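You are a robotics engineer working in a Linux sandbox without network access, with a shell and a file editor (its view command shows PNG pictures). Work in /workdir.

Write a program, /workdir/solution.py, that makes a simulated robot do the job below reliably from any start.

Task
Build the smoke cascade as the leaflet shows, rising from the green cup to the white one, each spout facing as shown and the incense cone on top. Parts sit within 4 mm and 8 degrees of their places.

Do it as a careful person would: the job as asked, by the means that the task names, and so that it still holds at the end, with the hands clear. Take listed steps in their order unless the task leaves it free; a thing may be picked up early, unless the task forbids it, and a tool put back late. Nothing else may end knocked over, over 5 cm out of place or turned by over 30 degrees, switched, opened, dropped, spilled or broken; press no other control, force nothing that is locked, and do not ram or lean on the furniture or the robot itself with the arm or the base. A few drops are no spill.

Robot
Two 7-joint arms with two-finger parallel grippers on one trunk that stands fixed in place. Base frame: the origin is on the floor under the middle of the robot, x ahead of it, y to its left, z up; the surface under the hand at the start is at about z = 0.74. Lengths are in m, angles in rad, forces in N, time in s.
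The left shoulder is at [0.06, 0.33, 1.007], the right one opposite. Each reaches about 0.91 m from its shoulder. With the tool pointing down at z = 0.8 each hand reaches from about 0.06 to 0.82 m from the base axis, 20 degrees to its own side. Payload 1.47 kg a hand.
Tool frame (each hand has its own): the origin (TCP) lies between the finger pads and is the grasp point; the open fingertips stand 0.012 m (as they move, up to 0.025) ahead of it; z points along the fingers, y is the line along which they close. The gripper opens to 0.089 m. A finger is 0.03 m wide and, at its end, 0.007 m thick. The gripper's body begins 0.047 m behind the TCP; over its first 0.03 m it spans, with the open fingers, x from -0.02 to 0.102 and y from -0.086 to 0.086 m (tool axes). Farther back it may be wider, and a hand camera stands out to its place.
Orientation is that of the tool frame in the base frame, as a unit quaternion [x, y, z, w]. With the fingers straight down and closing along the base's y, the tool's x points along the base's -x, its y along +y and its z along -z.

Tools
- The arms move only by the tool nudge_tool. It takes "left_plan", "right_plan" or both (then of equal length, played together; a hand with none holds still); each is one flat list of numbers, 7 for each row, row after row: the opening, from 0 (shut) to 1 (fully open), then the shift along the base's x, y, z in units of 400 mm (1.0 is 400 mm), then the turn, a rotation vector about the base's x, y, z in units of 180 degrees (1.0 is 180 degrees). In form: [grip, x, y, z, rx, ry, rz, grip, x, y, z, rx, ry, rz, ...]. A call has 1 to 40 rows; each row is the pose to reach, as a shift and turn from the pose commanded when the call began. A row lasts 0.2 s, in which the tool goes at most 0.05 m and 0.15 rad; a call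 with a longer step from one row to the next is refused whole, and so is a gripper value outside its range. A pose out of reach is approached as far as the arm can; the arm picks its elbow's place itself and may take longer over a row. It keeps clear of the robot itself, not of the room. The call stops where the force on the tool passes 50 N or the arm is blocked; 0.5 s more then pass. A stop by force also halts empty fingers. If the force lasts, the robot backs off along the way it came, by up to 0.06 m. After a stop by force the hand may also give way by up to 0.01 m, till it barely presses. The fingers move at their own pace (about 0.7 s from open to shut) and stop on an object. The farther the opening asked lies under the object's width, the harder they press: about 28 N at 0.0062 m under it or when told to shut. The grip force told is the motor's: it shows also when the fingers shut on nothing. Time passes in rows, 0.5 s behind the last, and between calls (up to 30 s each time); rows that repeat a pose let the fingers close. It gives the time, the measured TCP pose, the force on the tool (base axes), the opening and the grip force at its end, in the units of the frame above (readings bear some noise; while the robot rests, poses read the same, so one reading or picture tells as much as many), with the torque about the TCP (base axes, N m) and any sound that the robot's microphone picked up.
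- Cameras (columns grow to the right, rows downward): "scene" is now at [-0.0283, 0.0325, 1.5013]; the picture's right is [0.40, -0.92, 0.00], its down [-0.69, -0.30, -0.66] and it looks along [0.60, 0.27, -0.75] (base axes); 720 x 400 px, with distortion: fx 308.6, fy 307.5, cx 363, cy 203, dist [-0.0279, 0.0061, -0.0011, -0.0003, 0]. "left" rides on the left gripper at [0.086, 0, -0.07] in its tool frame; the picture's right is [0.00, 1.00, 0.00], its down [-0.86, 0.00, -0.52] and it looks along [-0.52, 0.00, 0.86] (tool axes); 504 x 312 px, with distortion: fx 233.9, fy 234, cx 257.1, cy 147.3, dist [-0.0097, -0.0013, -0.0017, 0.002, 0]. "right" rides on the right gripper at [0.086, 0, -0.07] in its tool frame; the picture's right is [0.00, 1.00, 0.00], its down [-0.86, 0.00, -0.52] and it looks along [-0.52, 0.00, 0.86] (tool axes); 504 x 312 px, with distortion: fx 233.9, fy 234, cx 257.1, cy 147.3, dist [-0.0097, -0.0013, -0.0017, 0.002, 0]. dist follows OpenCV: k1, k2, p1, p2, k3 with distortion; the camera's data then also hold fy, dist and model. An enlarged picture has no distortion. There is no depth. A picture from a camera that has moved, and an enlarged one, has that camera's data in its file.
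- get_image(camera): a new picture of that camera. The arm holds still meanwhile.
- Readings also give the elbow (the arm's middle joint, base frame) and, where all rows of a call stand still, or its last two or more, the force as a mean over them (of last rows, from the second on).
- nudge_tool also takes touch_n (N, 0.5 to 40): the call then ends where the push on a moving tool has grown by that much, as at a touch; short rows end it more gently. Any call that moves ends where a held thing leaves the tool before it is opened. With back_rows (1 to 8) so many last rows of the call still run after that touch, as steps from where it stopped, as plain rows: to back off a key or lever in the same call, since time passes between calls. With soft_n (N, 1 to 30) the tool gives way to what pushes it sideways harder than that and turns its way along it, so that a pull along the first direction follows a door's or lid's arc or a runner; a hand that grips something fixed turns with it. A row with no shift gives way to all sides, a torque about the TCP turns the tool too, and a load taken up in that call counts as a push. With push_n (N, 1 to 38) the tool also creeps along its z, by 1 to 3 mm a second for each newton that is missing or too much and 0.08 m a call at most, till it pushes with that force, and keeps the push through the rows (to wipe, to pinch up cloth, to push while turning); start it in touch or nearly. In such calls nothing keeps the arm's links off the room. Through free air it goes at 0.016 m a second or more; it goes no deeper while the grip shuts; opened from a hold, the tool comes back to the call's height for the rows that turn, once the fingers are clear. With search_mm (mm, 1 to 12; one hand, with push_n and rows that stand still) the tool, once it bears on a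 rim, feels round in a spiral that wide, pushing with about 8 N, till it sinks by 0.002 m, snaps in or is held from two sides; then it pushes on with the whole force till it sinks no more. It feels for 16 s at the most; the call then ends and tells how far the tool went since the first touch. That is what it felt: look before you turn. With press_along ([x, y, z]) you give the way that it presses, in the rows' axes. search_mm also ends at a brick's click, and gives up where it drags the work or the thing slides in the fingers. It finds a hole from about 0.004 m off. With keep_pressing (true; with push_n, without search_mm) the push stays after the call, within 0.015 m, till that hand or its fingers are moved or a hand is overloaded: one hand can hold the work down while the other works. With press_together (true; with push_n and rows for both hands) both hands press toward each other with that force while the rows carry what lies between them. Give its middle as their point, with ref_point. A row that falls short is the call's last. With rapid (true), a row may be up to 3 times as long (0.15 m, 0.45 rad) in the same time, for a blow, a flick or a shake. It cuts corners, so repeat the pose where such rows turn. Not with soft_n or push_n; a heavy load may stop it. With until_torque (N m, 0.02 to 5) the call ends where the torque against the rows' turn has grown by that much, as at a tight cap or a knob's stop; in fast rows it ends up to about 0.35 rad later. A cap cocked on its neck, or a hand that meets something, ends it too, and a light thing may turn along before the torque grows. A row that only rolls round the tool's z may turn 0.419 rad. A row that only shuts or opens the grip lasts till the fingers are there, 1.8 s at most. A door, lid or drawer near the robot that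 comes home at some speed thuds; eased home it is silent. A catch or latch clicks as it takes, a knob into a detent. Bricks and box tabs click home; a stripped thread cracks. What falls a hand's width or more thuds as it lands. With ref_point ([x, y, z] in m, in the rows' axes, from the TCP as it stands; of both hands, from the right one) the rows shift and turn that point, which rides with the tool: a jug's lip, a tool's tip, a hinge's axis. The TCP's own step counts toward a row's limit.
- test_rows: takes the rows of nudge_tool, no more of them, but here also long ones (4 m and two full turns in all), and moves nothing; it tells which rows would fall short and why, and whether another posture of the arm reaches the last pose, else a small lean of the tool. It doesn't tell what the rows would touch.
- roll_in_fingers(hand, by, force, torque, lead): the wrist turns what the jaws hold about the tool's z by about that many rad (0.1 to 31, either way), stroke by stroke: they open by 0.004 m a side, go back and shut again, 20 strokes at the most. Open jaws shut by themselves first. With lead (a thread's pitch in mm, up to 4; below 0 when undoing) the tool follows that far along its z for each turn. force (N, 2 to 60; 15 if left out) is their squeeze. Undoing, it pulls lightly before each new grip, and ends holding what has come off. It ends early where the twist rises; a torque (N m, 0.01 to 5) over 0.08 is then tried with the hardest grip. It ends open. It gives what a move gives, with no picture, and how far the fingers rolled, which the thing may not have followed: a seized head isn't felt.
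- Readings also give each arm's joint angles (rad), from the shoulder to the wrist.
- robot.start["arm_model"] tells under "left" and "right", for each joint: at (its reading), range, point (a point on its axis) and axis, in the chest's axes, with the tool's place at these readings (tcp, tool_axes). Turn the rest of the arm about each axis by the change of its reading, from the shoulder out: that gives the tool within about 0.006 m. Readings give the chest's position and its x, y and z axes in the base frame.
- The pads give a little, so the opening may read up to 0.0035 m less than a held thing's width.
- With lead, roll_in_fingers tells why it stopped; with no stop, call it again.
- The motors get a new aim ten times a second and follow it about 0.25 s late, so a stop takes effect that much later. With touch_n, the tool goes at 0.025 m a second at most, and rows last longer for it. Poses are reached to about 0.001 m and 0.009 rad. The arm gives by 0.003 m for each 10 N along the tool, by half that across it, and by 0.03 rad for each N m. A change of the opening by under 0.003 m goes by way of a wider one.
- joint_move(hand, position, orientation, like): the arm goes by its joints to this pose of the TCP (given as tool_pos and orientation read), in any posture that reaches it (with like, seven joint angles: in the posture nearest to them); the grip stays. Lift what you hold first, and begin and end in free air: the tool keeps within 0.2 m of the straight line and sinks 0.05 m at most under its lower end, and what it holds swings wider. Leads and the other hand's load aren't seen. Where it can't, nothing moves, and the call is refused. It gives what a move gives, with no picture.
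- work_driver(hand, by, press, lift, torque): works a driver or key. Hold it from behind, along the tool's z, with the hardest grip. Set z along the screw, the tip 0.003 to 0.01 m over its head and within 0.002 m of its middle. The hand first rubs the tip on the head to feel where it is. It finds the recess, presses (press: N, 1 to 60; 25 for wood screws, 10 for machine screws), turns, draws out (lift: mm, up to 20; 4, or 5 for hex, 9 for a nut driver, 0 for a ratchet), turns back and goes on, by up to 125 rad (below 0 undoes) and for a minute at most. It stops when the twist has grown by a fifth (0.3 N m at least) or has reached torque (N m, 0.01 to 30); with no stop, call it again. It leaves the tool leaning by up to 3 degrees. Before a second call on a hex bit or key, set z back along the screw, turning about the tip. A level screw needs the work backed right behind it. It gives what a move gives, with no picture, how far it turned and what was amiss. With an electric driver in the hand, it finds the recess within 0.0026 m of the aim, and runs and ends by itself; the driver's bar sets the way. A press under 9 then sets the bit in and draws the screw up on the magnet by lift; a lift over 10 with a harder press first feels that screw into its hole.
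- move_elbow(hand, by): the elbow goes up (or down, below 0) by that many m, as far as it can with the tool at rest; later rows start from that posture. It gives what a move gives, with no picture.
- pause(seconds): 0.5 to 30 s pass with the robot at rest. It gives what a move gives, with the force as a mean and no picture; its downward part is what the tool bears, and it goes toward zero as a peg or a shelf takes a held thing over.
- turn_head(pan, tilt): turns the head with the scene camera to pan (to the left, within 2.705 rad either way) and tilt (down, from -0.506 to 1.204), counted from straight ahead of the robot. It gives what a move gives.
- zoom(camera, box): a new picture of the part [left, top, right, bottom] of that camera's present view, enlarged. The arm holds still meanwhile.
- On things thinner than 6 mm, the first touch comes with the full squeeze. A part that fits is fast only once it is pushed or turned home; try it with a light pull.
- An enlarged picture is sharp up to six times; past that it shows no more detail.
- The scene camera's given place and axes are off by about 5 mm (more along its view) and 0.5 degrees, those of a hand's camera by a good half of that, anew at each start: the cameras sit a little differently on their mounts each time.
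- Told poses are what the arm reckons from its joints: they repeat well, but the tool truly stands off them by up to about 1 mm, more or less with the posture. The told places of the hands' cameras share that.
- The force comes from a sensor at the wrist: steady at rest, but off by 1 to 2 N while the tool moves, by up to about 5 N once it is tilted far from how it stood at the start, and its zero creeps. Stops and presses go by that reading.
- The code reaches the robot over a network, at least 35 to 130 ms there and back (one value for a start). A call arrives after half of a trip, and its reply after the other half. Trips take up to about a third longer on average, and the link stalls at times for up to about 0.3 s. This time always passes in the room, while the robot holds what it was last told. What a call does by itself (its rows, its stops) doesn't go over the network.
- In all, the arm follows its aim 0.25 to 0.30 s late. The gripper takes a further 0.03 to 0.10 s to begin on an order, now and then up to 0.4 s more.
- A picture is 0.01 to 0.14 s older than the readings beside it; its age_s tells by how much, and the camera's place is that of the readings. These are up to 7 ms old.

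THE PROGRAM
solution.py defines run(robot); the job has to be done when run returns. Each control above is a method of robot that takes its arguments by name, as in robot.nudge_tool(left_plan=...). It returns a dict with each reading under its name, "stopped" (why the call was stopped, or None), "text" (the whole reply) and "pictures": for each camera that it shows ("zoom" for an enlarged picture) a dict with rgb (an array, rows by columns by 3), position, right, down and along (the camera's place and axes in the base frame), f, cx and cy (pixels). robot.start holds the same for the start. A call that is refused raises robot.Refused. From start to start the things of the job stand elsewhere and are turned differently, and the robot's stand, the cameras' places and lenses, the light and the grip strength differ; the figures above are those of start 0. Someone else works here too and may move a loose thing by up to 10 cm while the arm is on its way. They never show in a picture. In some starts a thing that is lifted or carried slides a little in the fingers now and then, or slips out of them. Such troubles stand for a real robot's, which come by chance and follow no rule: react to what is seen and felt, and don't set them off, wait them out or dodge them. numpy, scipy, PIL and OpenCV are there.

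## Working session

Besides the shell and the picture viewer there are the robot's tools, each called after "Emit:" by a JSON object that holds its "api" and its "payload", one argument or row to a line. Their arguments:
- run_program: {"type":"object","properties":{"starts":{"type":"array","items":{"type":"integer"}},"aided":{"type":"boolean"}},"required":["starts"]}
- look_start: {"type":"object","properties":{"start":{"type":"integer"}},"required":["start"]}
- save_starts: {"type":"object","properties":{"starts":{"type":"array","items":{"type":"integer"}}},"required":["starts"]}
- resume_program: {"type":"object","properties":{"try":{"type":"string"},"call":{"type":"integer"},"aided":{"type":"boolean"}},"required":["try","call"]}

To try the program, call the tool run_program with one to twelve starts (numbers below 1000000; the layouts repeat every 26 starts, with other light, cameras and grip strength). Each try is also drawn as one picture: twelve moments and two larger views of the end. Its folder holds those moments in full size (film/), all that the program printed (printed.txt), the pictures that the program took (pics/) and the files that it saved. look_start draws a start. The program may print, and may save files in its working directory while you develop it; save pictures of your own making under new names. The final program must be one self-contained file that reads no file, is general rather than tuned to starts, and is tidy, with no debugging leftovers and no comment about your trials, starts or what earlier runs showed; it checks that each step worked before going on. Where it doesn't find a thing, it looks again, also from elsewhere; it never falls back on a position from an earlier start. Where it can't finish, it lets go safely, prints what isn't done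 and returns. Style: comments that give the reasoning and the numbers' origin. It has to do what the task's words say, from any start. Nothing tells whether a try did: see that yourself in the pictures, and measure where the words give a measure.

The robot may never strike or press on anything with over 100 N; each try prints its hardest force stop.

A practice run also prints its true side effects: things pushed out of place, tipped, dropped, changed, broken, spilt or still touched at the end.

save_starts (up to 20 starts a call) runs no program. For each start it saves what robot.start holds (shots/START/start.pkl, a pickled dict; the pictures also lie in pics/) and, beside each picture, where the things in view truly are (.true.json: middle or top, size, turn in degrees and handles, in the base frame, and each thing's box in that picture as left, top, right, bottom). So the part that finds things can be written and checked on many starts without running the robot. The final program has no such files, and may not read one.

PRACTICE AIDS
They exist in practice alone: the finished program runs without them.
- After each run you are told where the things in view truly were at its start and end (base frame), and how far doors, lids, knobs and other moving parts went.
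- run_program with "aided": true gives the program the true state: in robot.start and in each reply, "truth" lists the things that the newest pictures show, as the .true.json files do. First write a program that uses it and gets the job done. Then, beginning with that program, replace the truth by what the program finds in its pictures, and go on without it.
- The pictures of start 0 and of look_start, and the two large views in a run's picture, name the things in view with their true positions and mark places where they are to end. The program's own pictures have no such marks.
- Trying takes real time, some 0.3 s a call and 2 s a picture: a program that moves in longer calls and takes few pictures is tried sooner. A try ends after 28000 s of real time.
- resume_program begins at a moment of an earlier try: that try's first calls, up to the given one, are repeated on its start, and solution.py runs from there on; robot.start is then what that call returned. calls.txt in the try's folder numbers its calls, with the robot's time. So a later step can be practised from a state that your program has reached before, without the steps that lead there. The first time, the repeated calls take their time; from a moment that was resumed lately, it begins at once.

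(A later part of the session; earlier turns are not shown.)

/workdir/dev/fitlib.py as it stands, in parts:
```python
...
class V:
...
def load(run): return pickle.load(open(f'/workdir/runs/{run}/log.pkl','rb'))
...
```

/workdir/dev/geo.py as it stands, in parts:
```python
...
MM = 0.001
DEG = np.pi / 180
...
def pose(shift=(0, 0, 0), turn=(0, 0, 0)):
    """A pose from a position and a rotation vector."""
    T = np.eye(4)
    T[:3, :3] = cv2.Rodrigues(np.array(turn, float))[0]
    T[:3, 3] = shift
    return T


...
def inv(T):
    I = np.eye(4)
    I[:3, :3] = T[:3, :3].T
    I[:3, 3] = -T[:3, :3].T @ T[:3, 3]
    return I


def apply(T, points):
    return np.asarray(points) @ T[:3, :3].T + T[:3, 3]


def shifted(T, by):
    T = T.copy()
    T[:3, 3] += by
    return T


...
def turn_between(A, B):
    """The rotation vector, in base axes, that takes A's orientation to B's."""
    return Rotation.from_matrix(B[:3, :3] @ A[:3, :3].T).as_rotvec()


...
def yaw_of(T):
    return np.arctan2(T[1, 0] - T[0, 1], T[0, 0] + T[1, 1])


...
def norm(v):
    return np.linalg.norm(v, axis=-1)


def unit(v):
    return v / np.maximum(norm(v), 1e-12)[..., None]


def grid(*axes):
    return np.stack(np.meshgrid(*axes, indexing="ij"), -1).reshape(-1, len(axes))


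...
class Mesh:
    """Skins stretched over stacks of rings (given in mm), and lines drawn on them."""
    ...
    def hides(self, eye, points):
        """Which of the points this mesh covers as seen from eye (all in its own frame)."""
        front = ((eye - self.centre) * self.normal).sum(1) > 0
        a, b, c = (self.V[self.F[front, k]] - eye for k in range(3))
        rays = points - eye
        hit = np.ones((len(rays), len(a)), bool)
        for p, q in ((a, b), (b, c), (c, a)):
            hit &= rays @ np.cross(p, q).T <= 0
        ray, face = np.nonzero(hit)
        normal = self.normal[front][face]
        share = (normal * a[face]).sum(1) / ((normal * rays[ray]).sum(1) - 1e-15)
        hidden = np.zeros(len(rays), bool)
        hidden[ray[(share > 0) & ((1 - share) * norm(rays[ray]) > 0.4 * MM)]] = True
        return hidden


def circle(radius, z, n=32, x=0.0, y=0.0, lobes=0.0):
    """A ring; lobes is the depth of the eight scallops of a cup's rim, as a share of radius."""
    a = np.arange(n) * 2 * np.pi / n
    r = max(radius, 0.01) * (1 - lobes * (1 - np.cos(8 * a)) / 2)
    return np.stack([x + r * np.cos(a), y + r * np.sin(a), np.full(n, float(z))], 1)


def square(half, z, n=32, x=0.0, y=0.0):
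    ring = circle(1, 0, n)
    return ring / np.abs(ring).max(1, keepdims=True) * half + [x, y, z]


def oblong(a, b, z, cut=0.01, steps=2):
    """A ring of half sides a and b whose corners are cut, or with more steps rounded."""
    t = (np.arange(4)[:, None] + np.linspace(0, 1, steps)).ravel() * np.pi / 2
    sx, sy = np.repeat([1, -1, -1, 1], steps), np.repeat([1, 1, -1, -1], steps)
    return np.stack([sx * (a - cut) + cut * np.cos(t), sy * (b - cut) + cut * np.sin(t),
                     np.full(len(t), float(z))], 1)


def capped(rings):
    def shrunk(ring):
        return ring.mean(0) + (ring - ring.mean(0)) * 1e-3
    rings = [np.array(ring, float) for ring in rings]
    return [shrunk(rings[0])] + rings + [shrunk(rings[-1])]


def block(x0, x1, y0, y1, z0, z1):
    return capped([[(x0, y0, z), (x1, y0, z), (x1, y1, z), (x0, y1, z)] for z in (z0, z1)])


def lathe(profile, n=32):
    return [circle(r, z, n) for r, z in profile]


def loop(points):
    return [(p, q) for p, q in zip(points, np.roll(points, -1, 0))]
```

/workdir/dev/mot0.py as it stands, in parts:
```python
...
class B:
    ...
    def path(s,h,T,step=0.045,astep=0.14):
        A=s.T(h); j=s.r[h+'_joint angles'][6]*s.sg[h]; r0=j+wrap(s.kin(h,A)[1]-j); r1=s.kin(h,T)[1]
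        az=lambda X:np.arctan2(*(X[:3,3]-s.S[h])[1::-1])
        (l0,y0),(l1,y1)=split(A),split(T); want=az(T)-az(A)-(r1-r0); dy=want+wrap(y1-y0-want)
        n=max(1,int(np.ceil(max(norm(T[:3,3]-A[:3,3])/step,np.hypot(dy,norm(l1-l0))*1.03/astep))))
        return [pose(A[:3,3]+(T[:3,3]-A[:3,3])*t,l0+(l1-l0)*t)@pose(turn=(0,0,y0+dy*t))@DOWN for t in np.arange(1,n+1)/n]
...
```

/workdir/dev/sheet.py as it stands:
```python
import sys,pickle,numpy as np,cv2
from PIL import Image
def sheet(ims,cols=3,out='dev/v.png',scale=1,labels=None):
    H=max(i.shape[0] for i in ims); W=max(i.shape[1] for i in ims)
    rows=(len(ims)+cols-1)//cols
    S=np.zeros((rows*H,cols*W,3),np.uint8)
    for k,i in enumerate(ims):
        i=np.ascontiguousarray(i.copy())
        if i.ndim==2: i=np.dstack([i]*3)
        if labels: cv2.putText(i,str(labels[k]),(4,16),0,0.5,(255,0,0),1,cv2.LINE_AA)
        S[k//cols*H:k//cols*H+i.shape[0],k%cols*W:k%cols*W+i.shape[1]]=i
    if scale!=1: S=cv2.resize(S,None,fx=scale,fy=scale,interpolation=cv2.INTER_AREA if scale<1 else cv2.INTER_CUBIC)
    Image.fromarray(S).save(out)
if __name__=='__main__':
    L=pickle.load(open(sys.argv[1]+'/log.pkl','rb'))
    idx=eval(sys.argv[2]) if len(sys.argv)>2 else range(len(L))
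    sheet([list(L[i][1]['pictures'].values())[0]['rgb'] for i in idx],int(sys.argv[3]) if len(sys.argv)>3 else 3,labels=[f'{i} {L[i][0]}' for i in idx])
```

View /workdir/dev/v.png

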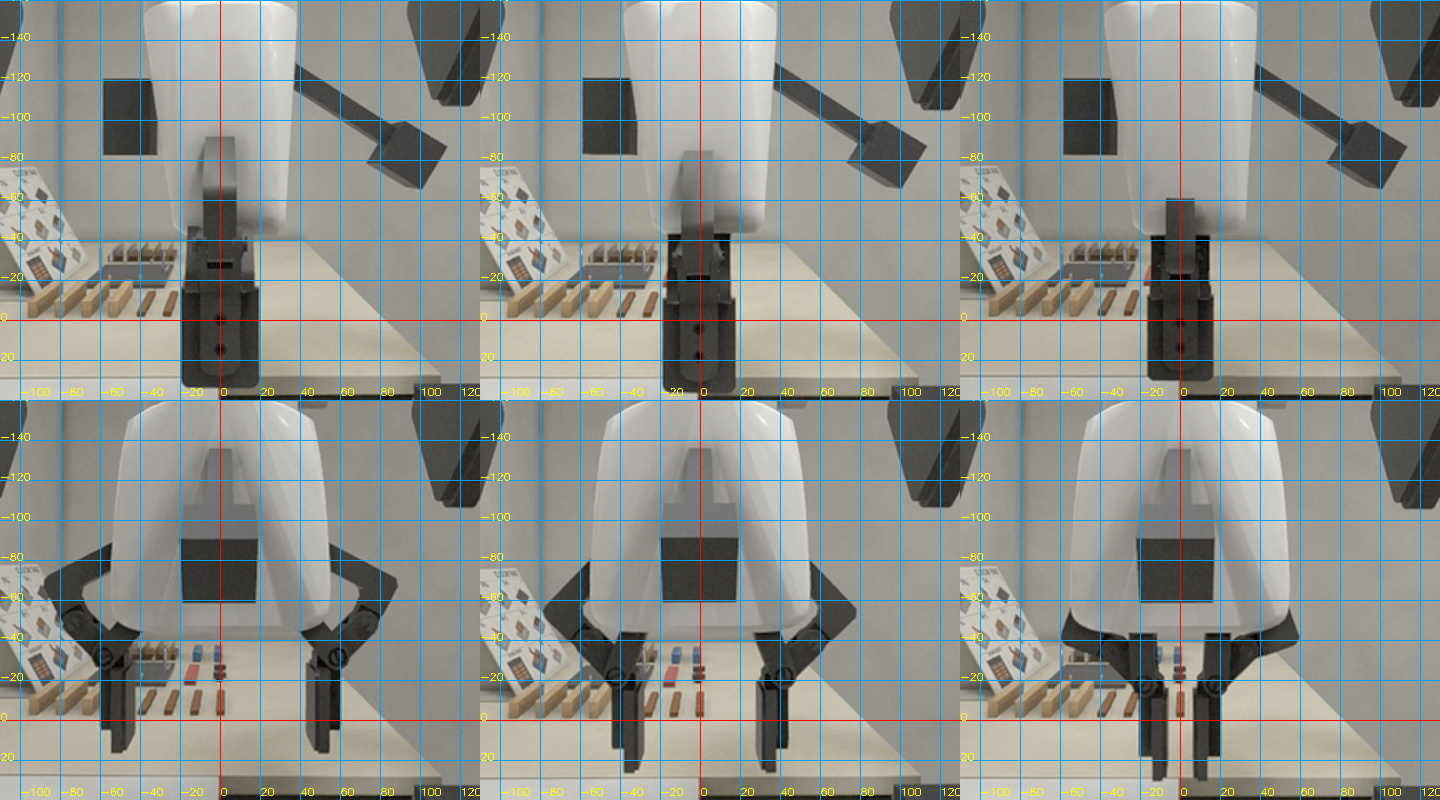

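```bash
cd /workdir/dev; cat > t1.py <<'EOF'
from fitlib import *
L=load('010_start1'); L2=load('009_start1')
print([(i,t) for i,(t,r) in enumerate(L)])
ims=[V(L[i][1]).rgb for i in (6,7,8,11,13)]+[V(r).rgb for t,r in L2 if t=='white'][:4]
sheet([(255*(i/255.)**0.75).astype(np.uint8) for i in ims],3,'v.png')
for n in range(0,26,3):
    s=pickle.load(open(f'../shots/{n}/start.pkl','rb'))
    for h in('left','right'):
        T=pose(s[h+'_tool_pos']); T[:3,:3]=Rotation.from_quat(s[h+'_orientation']).as_matrix(); p=s['pictures'][h]
        C=pose(p['position']); C[:3,:3]=np.stack([p['right'],p['down'],p['along']],1); M=inv(T)@C
        print(n,h,M[:3,3]*1000,M[:3,2],M[:3,0],p['f'],p['cx'],p['cy'],p['rgb'].shape)
print(p.keys(),p['position'],p['right'])
EOF
python3 t1.py
```

```text
[(0, 'pre'), (1, 'held'), (2, 'hover'), (3, 'hover'), (4, 'in'), (5, 'done'), (6, 'pre'), (7, 'held'), (8, 'hover'), (9, 'hover'), (10, 'in'), (11, 'done'), (12, 'held'), (13, 'hover'), (14, 'in'), (15, 'done')]
0 left [ 86.101   0.628 -71.1  ] [-0.517  0.     0.856] [-0.002  1.    -0.001] 233.9 257.1 147.3 (312, 504, 3)
0 right [ 85.6   0.4 -70.2] [-0.518 -0.     0.856] [-0.002  1.    -0.001] 233.9 257.1 147.3 (312, 504, 3)
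3 left [ 86.1  -0.1 -71.1] [-0.517  0.001  0.856] [ 0.     1.    -0.001] 233.9 257.1 147.3 (312, 504, 3)
3 right [ 86.6  -0.5 -70. ] [-0.518  0.001  0.856] [ 0.     1.    -0.001] 233.9 257.1 147.3 (312, 504, 3)
6 left [ 86.558  -0.1   -71.173] [-0.516  0.001  0.857] [ 0.001  1.    -0.   ] 233.9 257.1 147.3 (312, 504, 3)
6 right [ 86.759   0.174 -70.374] [-0.516  0.001  0.856] [-0.001  1.    -0.002] 233.9 257.1 147.3 (312, 504, 3)
9 left [ 87.   -0.1 -70.6] [-0.517  0.001  0.856] [ 0.     1.    -0.001] 233.9 257.1 147.3 (312, 504, 3)
9 right [ 85.961  -0.728 -70.572] [-0.516 -0.     0.856] [-0.001  1.    -0.   ] 233.9 257.1 147.3 (312, 504, 3)
12 left [ 85.9  -0.2 -71.3] [-0.516 -0.     0.856] [0.001 1.    0.001] 233.9 257.1 147.3 (312, 504, 3)
12 right [ 86.2  -0.8 -70.1] [-0.517 -0.     0.856] [0. 1. 0.] 233.9 257.1 147.3 (312, 504, 3)
15 left [ 86.3    -0.042 -71.2  ] [-0.517 -0.001  0.856] [0.    1.    0.001] 233.9 257.1 147.3 (312, 504, 3)
15 right [ 85.3  -0.2 -70.1] [-0.517 -0.002  0.856] [-0.001  1.     0.002] 233.9 257.1 147.3 (312, 504, 3)
18 left [ 86.4     0.342 -70.999] [-0.517 -0.     0.856] [0. 1. 0.] 233.9 257.1 147.3 (312, 504, 3)
18 right [ 86.042   0.528 -70.228] [-0.518  0.001  0.856] [ 0.001  1.    -0.   ] 233.9 257.1 147.3 (312, 504, 3)
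21 left [ 86.5    -0.343 -71.399] [-0.516  0.     0.856] [-0.001  1.    -0.001] 233.9 257.1 147.3 (312, 504, 3)
21 right [ 86.8    -0.126 -70.1  ] [-0.517  0.     0.856] [-0.001  1.    -0.001] 233.9 257.1 147.3 (312, 504, 3)
24 left [ 85.8  -0.1 -71.2] [-0.516  0.     0.857] [0. 1. 0.] 233.9 257.1 147.3 (312, 504, 3)
24 right [ 86.1  -0.5 -70.2] [-0.516  0.     0.857] [-0.  1.  0.] 233.9 257.1 147.3 (312, 504, 3)
dict_keys(['position', 'right', 'down', 'along', 'f', 'cx', 'cy', 'fy', 'dist', 'model', 'age_s', 'rgb']) [ 0.447 -0.232  1.07 ] [0. 1. 0.]
```

View /workdir/dev/v.png

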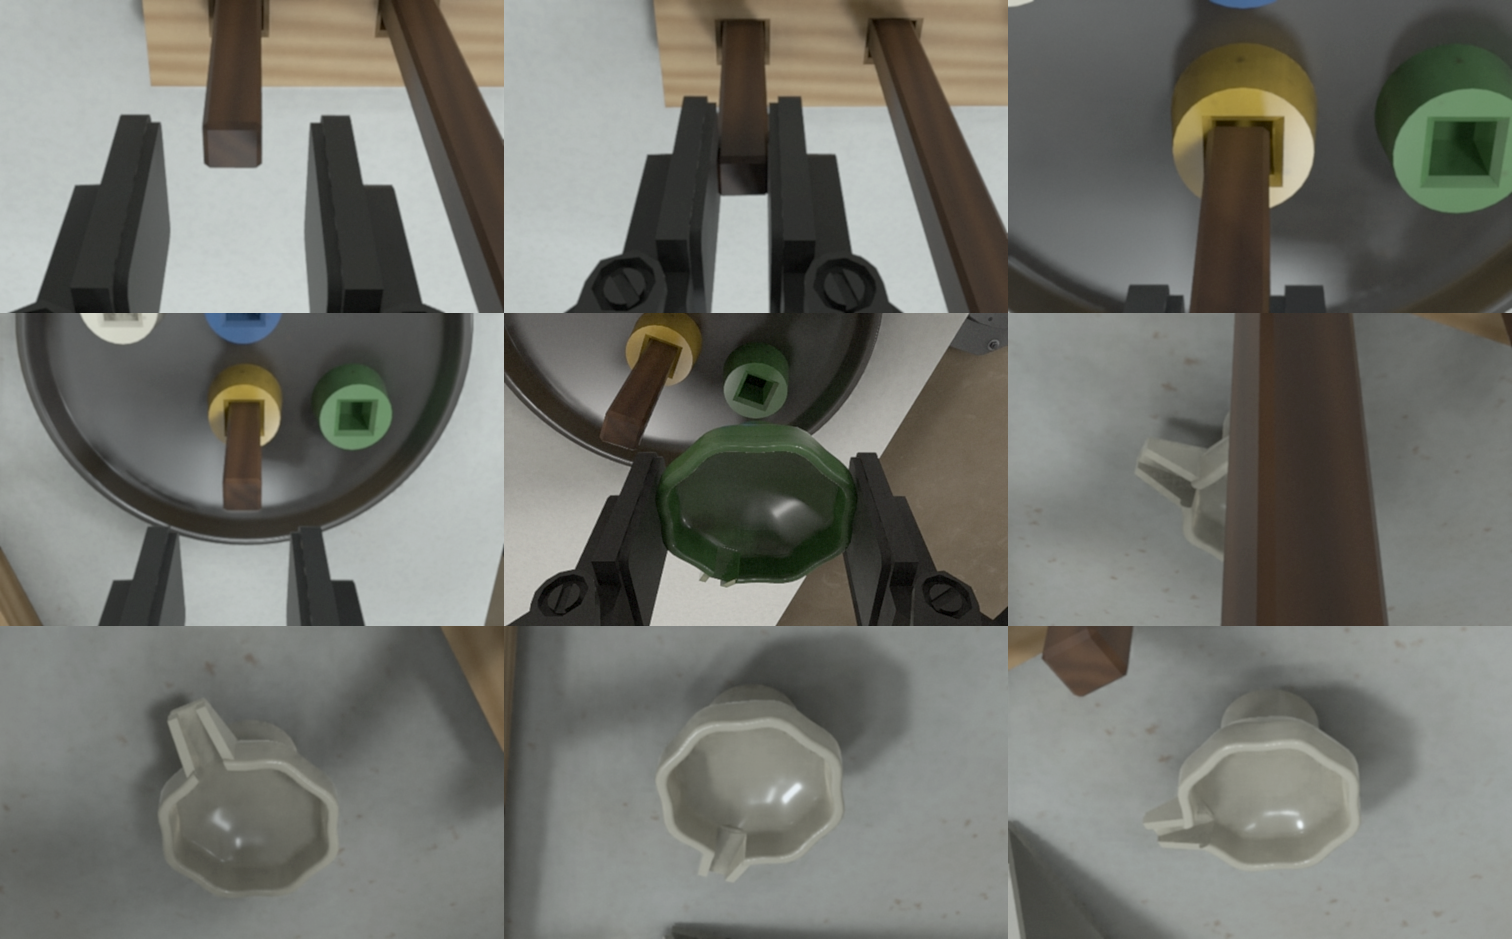

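```bash
mkdir -p /workdir/dev/src; cd /workdir/dev/src; df -h /workdir /tmp | tail -2
cp ../geo.py a_geo.py
python3 - <<'EOF'
s=open('a_geo.py').read()
s=s.replace('''        return hidden


def circle''','''        return hidden

    def cloud(self, spacing):
        """Points about spacing apart on the skin, the downward faces left out."""
        faces = self.V[self.F[self.normal[:, 2] > -0.5]]
        cuts = np.ceil(norm(faces - np.roll(faces, 1, 1)).max(1) / spacing).astype(int)
        points = []
        for n in np.unique(cuts):
            shares = np.array([(i, j, n - i - j) for i in range(n + 1) for j in range(n + 1 - i)])
            points.append((shares / n @ faces[cuts == n]).reshape(-1, 3))
        points = np.vstack(points)
        return points[np.unique(np.round(points / spacing), axis=0, return_index=True)[1]]


def circle''')
open('a_geo.py','w').write(s)
EOF
cat > b_models.py <<'EOF'


# ---------------------------------------------------------------- the kit
# Sizes in mm, measured by fitting these shapes to enlarged pictures of the kit.

TABLE = 0.74                    # height of the work surface, from the robot's description
STEM_FOOT = 8.0                 # a stem's foot above the table, in the holder as in the basin
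SOCKET_TOP = 28.0               # the mouths of the basin's sockets
CUP_DEPTH = 12.0                # how far a stem enters a cup's foot
CUP_RIM = 32.3
COLLAR_SEAT = 17.0              # where the collar's foot rests in the white cup
COLLAR_TOP, POCKET_FLOOR = 27.3, 21.3
SLOTS = (-69, -23, 23, 69)      # the holes along the holder

# The leaflet's steps, lowest tier first: stem and its length, its socket in the basin's
# frame, cup and its radius, and the way its spout faces there (each toward the cup below).
TIERS = (("shortest", 50, (44, -18), "green", 29.0, -90 * DEG),
         ("short", 74, (0, -18), "yellow", 27.2, 0.0),
         ("long", 98, (0, 26), "blue", 25.4, -90 * DEG),
         ("longest", 122, (-44, 26), "white", 23.6, 0.0))


def basin_mesh():
    dish = lathe([(0, 0), (80, 0), (84, 8), (87, 18.5), (86.4, 19.9), (85, 20.5), (83.6, 19.9),
                  (83, 18.5), (78, 8), (72, 4), (0, 4)], 48)
    sockets = [[circle(16, 4, 32, x, y), circle(14.15, SOCKET_TOP, 32, x, y),
                square(8, SOCKET_TOP, 32, x, y), square(6.2, SOCKET_TOP - 2, 32, x, y),
                square(6.2, STEM_FOOT, 32, x, y)] for _, _, (x, y), *_ in TIERS]
    return Mesh([dish] + sockets, sharp=40)


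def holder_mesh():
    mouths = [line for x in SLOTS for line in loop(oblong(8, 8, 24.01)[::2] + [x, 0, 0])]
    return Mesh([block(-95, 95, -25, 25, 0, 24)], mouths)


def leaflet_mesh():
    """A 420 x 300 board that leans back by 30 degrees, with the frames of its pictures."""
    def on_board(y, up, out=0.0):
        return np.array([up * 0.5 - out * 0.866, y, up * 0.866 + out * 0.5 + 3])
    board = capped([[on_board(y, up, out) for y, up in ((-210, 0), (-210, 300), (210, 300), (210, 0))]
                    for out in (-4, 0)])
    frames = [(on_board(-200, up, 0.1), on_board(200, up, 0.1)) for up in (95, 182.5, 271)]
    return Mesh([board], frames)


def stem_mesh(length):
    top = [(p, q) for p, q in loop(oblong(5.7, 5.7, length + 0.01)[::2])]
    return Mesh([capped([oblong(6, 6, z, 0.8) for z in (0, length)])])


def cup_mesh(R):
    """A scalloped bowl on a foot with a square hole; its open spout points along x."""
    n = 48
    foot = [circle(0, CUP_DEPTH, n), square(6.2, CUP_DEPTH, n), square(6.2, 2, n), square(8, 0, n),
            circle(13.1, 0, n), circle(13.1, 12, n)]
    wall = [(R - 3.5, 19.3, 0.4), (R - 0.3, 24, 0.83), (R, CUP_RIM - 1.1, 1),
            (R - 0.33, CUP_RIM - 0.33, 1), (R - 1.1, CUP_RIM, 1), (R - 1.9, CUP_RIM, 1),
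            (R - 2.67, CUP_RIM - 0.33, 1), (R - 3, CUP_RIM - 1.1, 1), (R - 4, 25, 0.6),
            (R - 8, 20, 0), (0, 16, 0)]

    def gutter(x, half, low, high):
        return [(x, half, low), (x, half, high), (x, half - 2.5, high), (x, half - 2.5, low + 1.9),
                (x, 2.5 - half, low + 1.9), (x, 2.5 - half, high), (x, -half, high), (x, -half, low)]
    return Mesh([foot + [circle(r, z, n, lobes=0.07 * share) for r, z, share in wall],
                 capped([gutter(R - 3, 6.5, 21.5, 31.35), gutter(R + 11, 5.05, 21.25, 25.2)])])


def collar_mesh():
    return Mesh([lathe([(0, 0), (11.2, 0), (11.2, 2.4), (9.85, 4.2), (9.85, 12.2), (12.05, 15.1),
                        (12.05, COLLAR_TOP), (9.4, COLLAR_TOP), (8.25, COLLAR_TOP - 1.3),
                        (8.25, POCKET_FLOOR), (2.95, POCKET_FLOOR), (2.95, 1)])], sharp=45)


def cone_mesh():
    return Mesh([lathe([(0, 0), (7.53, 0), (7.53, 17.2), (5.5, 27.5), (1.2, 36.6), (0, 36.6)])])


def fingertip(width):
    """How far ahead of the TCP the fingers end: they swing on links 55 mm long."""
    return np.sqrt(0.055 ** 2 - (width / 2 - 0.009) ** 2) - 0.0315


def finger_mesh(width):
    """Both fingers in the tool frame: pad, plate and the bar that backs it."""
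    y, tip = width / 2 / MM, fingertip(width) / MM

    def plate(half, z0, z1, y0, y1, corner):
        ring = oblong(half, (z1 - z0) / 2, 0, corner, 5)
        return capped([np.stack([ring[:, 0], np.full(len(ring), side), (z0 + z1) / 2 - ring[:, 1]], 1)
                       for side in (y0, y1)])
    finger = [plate(15.3, tip - 38, tip - 1, y + 0.08, y + 2, 5),
              plate(15.35, tip - 40, tip, y + 2, y + 6.9, 3.5),
              plate(7.4, tip - 50, tip - 8.2, y + 6.9, y + 13.8, 5.5)]
    return Mesh(finger + [np.array(stack) * [-1, -1, 1] for stack in finger])
EOF
cat > c_vision.py <<'EOF'


# ---------------------------------------------------------------- pictures

def camera_pose(picture):
    T = pose(picture["position"])
    u, _, vt = np.linalg.svd(np.stack([picture[k] for k in ("right", "down", "along")], 1))
    T[:3, :3] = u @ vt
    return T


def sample(image, uv):
    """An image's values at pixel positions of any shape; zero outside."""
    flat = uv.astype(np.float32, copy=False).reshape(-1, uv.shape[-2], 2)
    parts = [cv2.remap(image, flat[i:i + 30000], None, cv2.INTER_LINEAR)
             for i in range(0, len(flat), 30000)]
    return np.concatenate(parts).reshape(uv.shape[:-1] + image.shape[2:])


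class View:
    """An enlarged, hence undistorted, picture and the camera's pose for it."""

    def __init__(self, picture, T):
        self.T, self.eye = T, T[:3, 3]
        self.f, self.centre = picture["f"], np.array([picture["cx"], picture["cy"]])
        self.rgb = picture["rgb"].astype(np.float32)
        self.size = np.array(self.rgb.shape[1::-1])
        self.fingers = []       # (mesh, pose) of the robot's own parts in the picture
        self.fields = {}

    def project(self, points):
        q = (points - self.eye) @ self.T[:3, :3]
        return q[..., :2] / np.maximum(q[..., 2:], 0.01) * self.f + self.centre

    def shows(self, points):
        uv = self.project(points)
        return ((uv > 3) & (uv < self.size - 4)).all(-1)

    def scale(self, point):
        """Pixels to the metre at that point."""
        return self.f / max((point - self.eye) @ self.T[:3, 2], 0.05)

    def field(self, blur):
        """The direction of the colour edges at that blur (px), as cos and sin of twice the
        angle: near length 1 on an edge, whether faint or strong, near 0 on a plain surface."""
        blur = 1.3 ** round(np.log(max(blur, 0.8)) / np.log(1.3))
        if blur not in self.fields:
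            image = cv2.GaussianBlur(self.rgb, (0, 0), blur)
            # So scaled, a slope reads as the step in grey levels across the edge.
            gx, gy = (cv2.Sobel(image, cv2.CV_32F, *d) * np.float32(0.3 * np.hypot(blur, 1))
                      for d in ((1, 0), (0, 1)))
            xx, yy, xy = (gx * gx).mean(2), (gy * gy).mean(2), (gx * gy).mean(2)
            faint = 2.5 + 0.025 * image.mean(2)
            self.fields[blur] = np.dstack([xx - yy, 2 * xy]) / (xx + yy + faint ** 2)[..., None]
        return self.fields[blur]


def outline(view, mesh, T, others=(), count=200):
    """Evenly spread points on the visible edges of a mesh at pose T, and the edges' normals
    in the picture. others are (mesh, pose) of things that may stand in the way."""
    eye = apply(inv(T), view.eye)
    front = (((eye - mesh.centre) * mesh.normal).sum(1) > 0)[mesh.sides]
    drawn = (front[:, 0] != front[:, 1]) | (mesh.crease & front.any(1))
    ends = mesh.V[np.vstack([mesh.edges[drawn], mesh.lines])]
    along = np.diff(view.project(apply(T, ends)), axis=1)[:, 0]
    length = np.minimum(norm(along), 2000)
    total = np.cumsum(length)
    marks = (np.arange(count) + 0.5) / count * total[-1]
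    k = np.searchsorted(total, marks)
    share = ((total[k] - marks) / length[k])[:, None]
    own = ends[k, 0] * share + ends[k, 1] * (1 - share)
    points = apply(T, own)
    seen = ~mesh.hides(eye, own)
    for other, place in others:
        back = inv(place)
        seen[seen] = ~other.hides(apply(back, view.eye), apply(back, points[seen]))
    return points[seen], unit(along[k[seen]])[:, ::-1] * [1, -1]


def agreement(view, points, normals, shifts, blur):
    """How well the picture's edges run along an outline (1 at best), for each shift of it."""
    q = ((points - view.eye) @ view.T[:3, :3]).astype(np.float32)
    d = (shifts @ view.T[:3, :3]).astype(np.float32)
    depth = np.float32(view.f) / (q[:, 2] + d[:, 2:])
    uv = np.dstack([(q[:, k] + d[:, k:k + 1]) * depth + np.float32(view.centre[k]) for k in (0, 1)])
    twice = np.stack([normals[:, 0] ** 2 - normals[:, 1] ** 2, 2 * normals.prod(1)], 1)
    return sample(view.field(blur), uv).reshape(len(d), -1) @ twice.astype(np.float32).ravel() / len(q)


def search(view, mesh, poses, shifts, step, others=(), count=150):
    """The agreement for every pose (rows) and shift (columns), these about step apart."""
    scores = np.zeros((len(poses), len(shifts)))
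    for row, T in zip(scores, poses):
        points, normals = outline(view, mesh, T, others, count)
        if len(points) > count / 15:
            row[:] = agreement(view, points, normals, shifts, 0.4 * step * view.scale(points.mean(0)))
    return scores


def best_of(view, mesh, poses, shifts, step, others=()):
    scores = search(view, mesh, poses, shifts, step, others)
    i, j = np.unravel_index(scores.argmax(), scores.shape)
    return shifted(poses[i], shifts[j])


def nearest_edges(view, uv, normals, window):
    """The offsets (px) along the normals to the nearest clear colour edges, and their weights."""
    if "soft" not in view.fields:
        view.fields["soft"] = cv2.GaussianBlur(view.rgb, (0, 0), 0.7)
    s = np.arange(-window - 1, window + 1.01, 0.5)
    line = uv[:, None] + normals[:, None] * s[:, None]
    aside = normals[:, None, ::-1] * [1.5, -1.5]
    profile = sum(cv2.remap(view.fields["soft"], (line + k * aside).astype(np.float32), None,
                            cv2.INTER_CUBIC, borderMode=cv2.BORDER_REPLICATE) for k in (-1, 0, 1)) / 3
    slope = norm(profile[:, 2:] - profile[:, :-2]) / np.sqrt(3)
    left, middle, right, s = slope[:, :-2], slope[:, 1:-1], slope[:, 2:], s[2:-2]
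    merit = ((middle >= right) & (middle > left)) * np.minimum(middle, 10) * np.exp(-0.8 * (s / window) ** 2)
    at = np.arange(len(uv)), merit.argmax(1)
    a, b, c = left[at], middle[at], right[at]
    offset = s[at[1]] + np.clip(0.25 * (a - c) / (a - 2 * b + c - 1e-9), -0.5, 0.5)
    return offset, (merit[at] > 0) * (b > 1.5) * b * b / (b * b + 9)


def fit(shots, T, frame, slack, expected=None):
    """The pose near T that lays the outlines of shots (view, mesh, others) on the edges of
    their pictures. slack says how far it may shift along and turn about the axes of frame,
    as standard deviations from the expected pose (T, unless given)."""
    home = inv(frame) @ (T if expected is None else expected)
    for window in (1.5 * MM, 1.0 * MM, 0.7 * MM, 0.5 * MM, 0.5 * MM):
        rows = []
        for view, mesh, others in shots:
            points, normals = outline(view, mesh, T, others, 400)
            inside = view.shows(points)
            points, normals = points[inside], normals[inside]
            if len(points) < 10:
                continue
            width = max(2.0, window * view.scale(points.mean(0)))
            uv = view.project(points)
            offset, weight = nearest_edges(view, uv, normals, width)
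            lever = points - frame[:3, 3]
            moves = list(frame[:3, :3].T) + [np.cross(axis, lever) for axis in frame[:3, :3].T]
            slopes = [((view.project(points + 1e-6 * m) - uv) * normals).sum(1) * 1e6 for m in moves]
            rows.append(np.column_stack(slopes + [offset, weight, np.full(len(uv), width)]))
        if not rows:
            break
        rows = np.vstack(rows)
        J, (offset, weight, width) = rows[:, :6], rows[:, 6:].T
        gone = inv(frame) @ T @ inv(home)
        gone = np.r_[gone[:3, 3], turn_between(np.eye(4), gone)]
        hold, change = 1 / np.maximum(slack, 1e-6) ** 2, np.zeros(6)
        for round_ in range(8):     # Cauchy weights shed the edges of other things
            w = weight / (1 + (round_ > 0) * ((offset - J @ change) / (0.25 * width)) ** 2)
            change = np.linalg.solve(J.T @ (J * w[:, None]) + np.diag(hold), J.T @ (w * offset) - hold * gone)
        T = frame @ pose(change[:3], change[3:]) @ inv(frame) @ T
    return T


def match(view, mesh, T, others=()):
    """The agreement at fine detail, and the share of the whole outline that is in sight."""
    whole = len(outline(view, mesh, T, (), 400)[0])
    points, normals = outline(view, mesh, T, others, 400)
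    inside = view.shows(points)
    if inside.sum() < 10:
        return 0.0, 0.0
    blur = 0.25 * MM * view.scale(points.mean(0))
    return agreement(view, points[inside], normals[inside], np.zeros((1, 3)), blur)[0], inside.sum() / whole
EOF
cd ..; cat > lib.py <<'EOF'
import sys,pickle,glob,time,json
sys.path.insert(0,'/workdir/dev')
from sheet import sheet
for _f in sorted(glob.glob('/workdir/dev/src/[a-y]_*.py')): exec(compile(open(_f).read(),_f,'exec'))
np.set_printoptions(precision=2,suppress=True,linewidth=200)
def load(run): return pickle.load(open(glob.glob(f'/workdir/runs/{run}*/log.pkl')[0],'rb'))
def pic(r): return list(r['pictures'].values())[0]
def draw(v,items,k=1,gamma=0.7,occ=(),count=400):
    im=cv2.resize((255*(v.rgb/255.)**gamma).astype(np.uint8),None,fx=k,fy=k,interpolation=cv2.INTER_CUBIC)
    for i,(m,T) in enumerate(items):
        for p in v.project(outline(v,m,T,[o for j,o in enumerate(items) if j!=i]+list(occ),count)[0]):
            if np.abs(p).max()<5000: cv2.circle(im,tuple(np.round(((p+0.5)*k-0.5)*16).astype(int)),10,(255,0,0),-1,cv2.LINE_AA,4)
    return im
def toolT(s,h):
    T=pose(s[h+'_tool_pos']); T[:3,:3]=Rotation.from_quat(s[h+'_orientation']).as_matrix(); return T
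def six(T): return np.r_[T[:3,3]*1000,turn_between(np.eye(4),T)/DEG]
EOF
cat > t1.py <<'EOF'
from lib import *
L=load('009'); M=pickle.load(open('basin_fit.pkl','rb')); ims=[]
for h in('left','right'):
    R=[r for t,r in L if t=='fingers' and r['hand']==h]
    print(pic(R[0])['position'],pic(R[0])['right'],[r['state'][h+'_width'] for r in R])
    told=[inv(toolT(r['state'],h))@camera_pose(pic(r)) for r in R]; print(np.array([six(t) for t in told]))
    t0=time.time()
    shots=[(View(pic(r),told[0]),finger_mesh(r['state'][h+'_width']),()) for r in R]
    s=np.arange(-9,9.1,1)*MM; shifts=grid(s,s,s)
    sc=sum(search(v,m,[np.eye(4)],shifts,1*MM)[0] for v,m,_ in shots)/len(shots); print(sc.max(),shifts[sc.argmax()]*1000)
    X=fit(shots,pose(shifts[sc.argmax()]),told[0],np.r_[[5*MM]*3,[0.3*DEG]*3],np.eye(4))
    print(six(inv(told[0])@inv(X)@told[0]),[round(M[h[0]+k],2) for k in('x','y','z','rx','ry','rz')],[match(v,m,X) for v,m,_ in shots],time.time()-t0)
    ims+=[draw(v,[(m,X)]) for v,m,_ in shots[:3]]
sheet(ims,3,'v.png')
EOF
python3 t1.py
```

```text
/dev/vda        252G  1.6G   80G   2% /
/dev/vda        252G  1.6G   80G   2% /
[0.52 0.42 0.9 ] [ 1.    0.07 -0.  ] [0.0888, 0.0528, 0.0269, 0.012]
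[[ 86.14   0.04 -71.43 -24.38 -24.52  87.57]
 [ 86.15  -0.06 -71.43 -24.38 -24.52  87.57]
 [ 86.14   0.04 -71.43 -24.38 -24.53  87.57]
 [ 86.04   0.03 -71.43 -24.38 -24.53  87.57]]
0.522611103951931 [-1. -4.  3.]
[ 3.81  0.68 -3.96 -0.22 -0.04 -0.17] [np.float64(3.86), np.float64(0.71), np.float64(-4.94), np.float64(-0.27), np.float64(-0.1), np.float64(-0.23)] [(np.float32(0.75452846), np.float64(0.43)), (np.float32(0.609601), np.float64(0.9536423841059603)), (np.float32(0.6159899), np.float64(1.0)), (np.float32(0.56659335), np.float64(1.0))] 0.2401738166809082
[ 0.6  -0.27  0.9 ] [-0.6  -0.8   0.01] [0.0888, 0.0528, 0.0269, 0.012]
[[ 86.25   1.03 -70.29 -24.49 -24.35  87.55]
 [ 86.25   1.03 -70.29 -24.49 -24.35  87.55]
 [ 86.25   1.03 -70.29 -24.49 -24.35  87.55]
 [ 86.25   1.03 -70.29 -24.49 -24.35  87.55]]
0.5084289982914925 [-2.  0.  5.]
[ 0.65  1.58 -5.15  0.01 -0.48  0.05] [np.float64(1.72), np.float64(1.68), np.float64(-6.19), np.float64(0.15), np.float64(-0.38), np.float64(-0.08)] [(np.float32(0.7281642), np.float64(0.4166666666666667)), (np.float32(0.5598207), np.float64(0.95)), (np.float32(0.5677083), np.float64(1.0)), (np.float32(0.57780975), np.float64(1.0))] 0.17769098281860352
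```

View /workdir/dev/v.png

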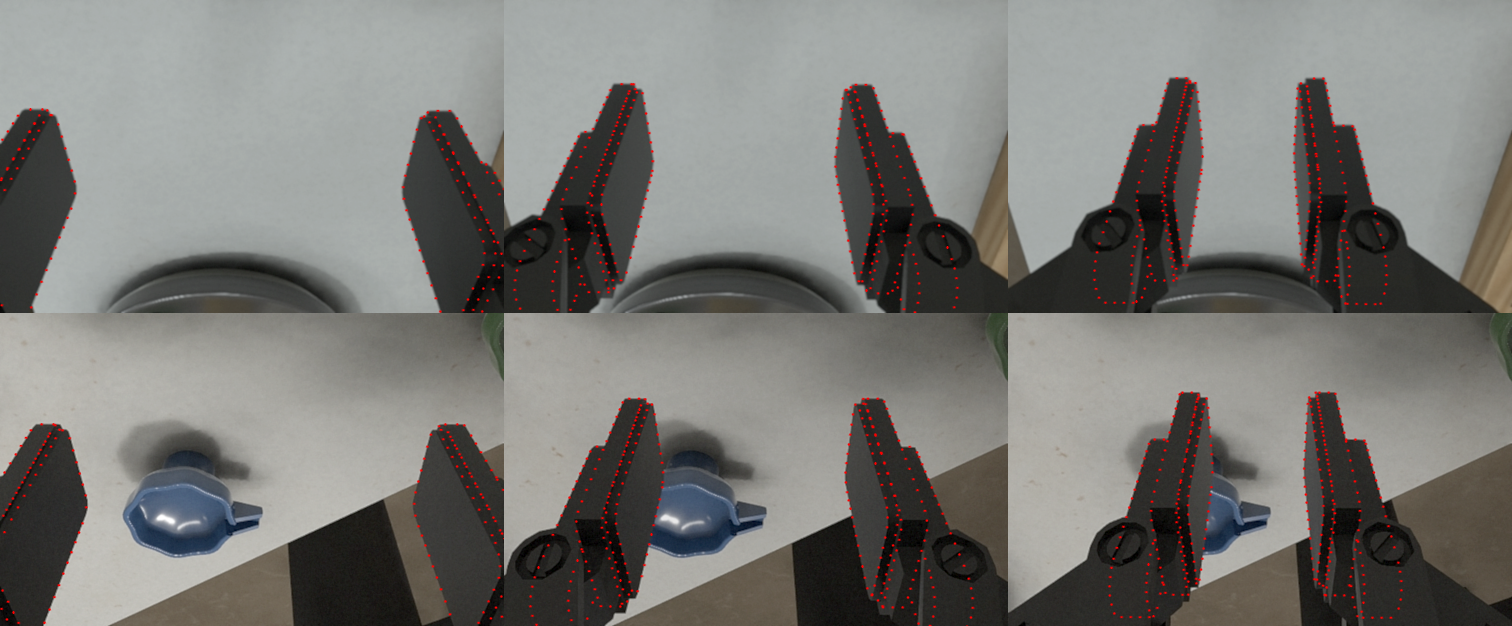

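```bash
cd /workdir/dev; cat > t1.py <<'EOF'
from lib import *
for run in('009','010'):
  L=load(run)
  for h in('left','right'):
    R=[r for t,r in L if r['hand']==h][::3]
    for r in R:
        T=toolT(r['state'],h); C=camera_pose(pic(r)); t=inv(T)@C
        print(h,t[:3,3]*1000,'world',(C[:3,3]-apply(T,[0.086,0,-0.0703]))*1000,T[:3,3],round(yaw_of(T@pose(turn=(0,np.pi,0)))/DEG),T[2,2].round(2))
print(repr(pic(r)['position'].tolist()),repr(pic(r)['right'].tolist()))
EOF
python3 t1.py
```

```text
left [ 85.8   -0.56 -71.08] world [ 0.03 -0.56  0.81] [0.65 0.07 0.85] 7 -0.95
left [ 85.55  -0.27 -71.24] world [-0.   -0.37  1.01] [0.6  0.17 0.95] -44 -0.98
left [ 85.66  -0.09 -71.2 ] world [-0.   -0.26  0.93] [0.76 0.34 0.87] -71 -0.99
left [ 86.52  -0.05 -71.06] world [-0.22 -0.55  0.7 ] [0.65 0.18 0.95] 63 -1.0
left [ 85.65  -0.01 -71.4 ] world [ 0.01 -0.01  1.16] [0.49 0.08 0.84] 0 -0.96
left [ 86.32   0.52 -71.61] world [ 0.38 -0.46  1.32] [0.6  0.09 0.94] -171 -1.0
left [ 86.14   0.04 -71.43] world [0.03 0.14 1.13] [0.53 0.33 0.83] -86 -1.0
left [ 86.04   0.03 -71.43] world [0.03 0.04 1.13] [0.53 0.33 0.83] -86 -1.0
right [ 87.09  -0.13 -70.35] world [-0.54 -0.91 -0.27] [ 0.45 -0.18  0.84] 52 -0.96
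right [ 86.49  -0.73 -70.45] world [-0.56 -0.68 -0.1 ] [ 0.41 -0.14  0.84] -5 -0.88
right [ 87.05   0.33 -70.18] world [-0.38 -1.03 -0.12] [ 0.47 -0.36  0.89] 87 -1.0
right [ 86.21  -0.6  -70.07] world [-0.55 -0.36 -0.16] [ 0.46 -0.32  0.96] -33 -0.96
right [ 85.78  -0.63 -70.05] world [-0.45 -0.49 -0.25] [ 0.58 -0.09  0.85] -62 -1.0
right [ 86.92  -0.15 -70.9 ] world [-0.66 -0.85  0.3 ] [ 0.67 -0.18  0.85] 44 -0.95
right [ 86.71  -0.89 -70.31] world [-0.81 -0.8  -0.13] [ 0.58 -0.13  0.95] -7 -0.98
right [ 86.06   0.59 -70.35] world [ 0.08 -0.58  0.06] [0.51 0.07 0.83] -176 -0.96
right [ 86.96  -0.57 -70.48] world [-0.82 -0.76  0.17] [0.43 0.06 0.99] 12 -1.0
right [ 86.25   1.03 -70.29] world [-0.42 -0.97 -0.01] [ 0.53 -0.22  0.83] 143 -1.0
left [ 86.38   0.31 -71.37] world [ 0.41 -0.27  1.07] [0.69 0.22 0.83] -174 -1.0
left [ 86.71  -0.33 -71.21] world [ 0.29 -0.73  0.91] [0.49 0.1  0.83] 87 -1.0
left [ 86.45   0.31 -71.58] world [ 0.48 -0.26  1.28] [0.68 0.31 0.85] -174 -1.0
left [ 87.01  -0.66 -71.23] world [ 0.6  -1.05  0.93] [0.54 0.09 0.86] 87 -1.0
right [ 85.77  -0.5  -70.44] world [-0.52 -0.16  0.14] [ 0.48 -0.32  0.78] -98 -1.0
right [ 86.53   0.53 -70.7 ] world [-0.33 -0.68  0.4 ] [0.49 0.1  0.89] 109 -1.0
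[0.5182, 0.0143, 0.958] [-0.9441, -0.3297, 0.0]
```

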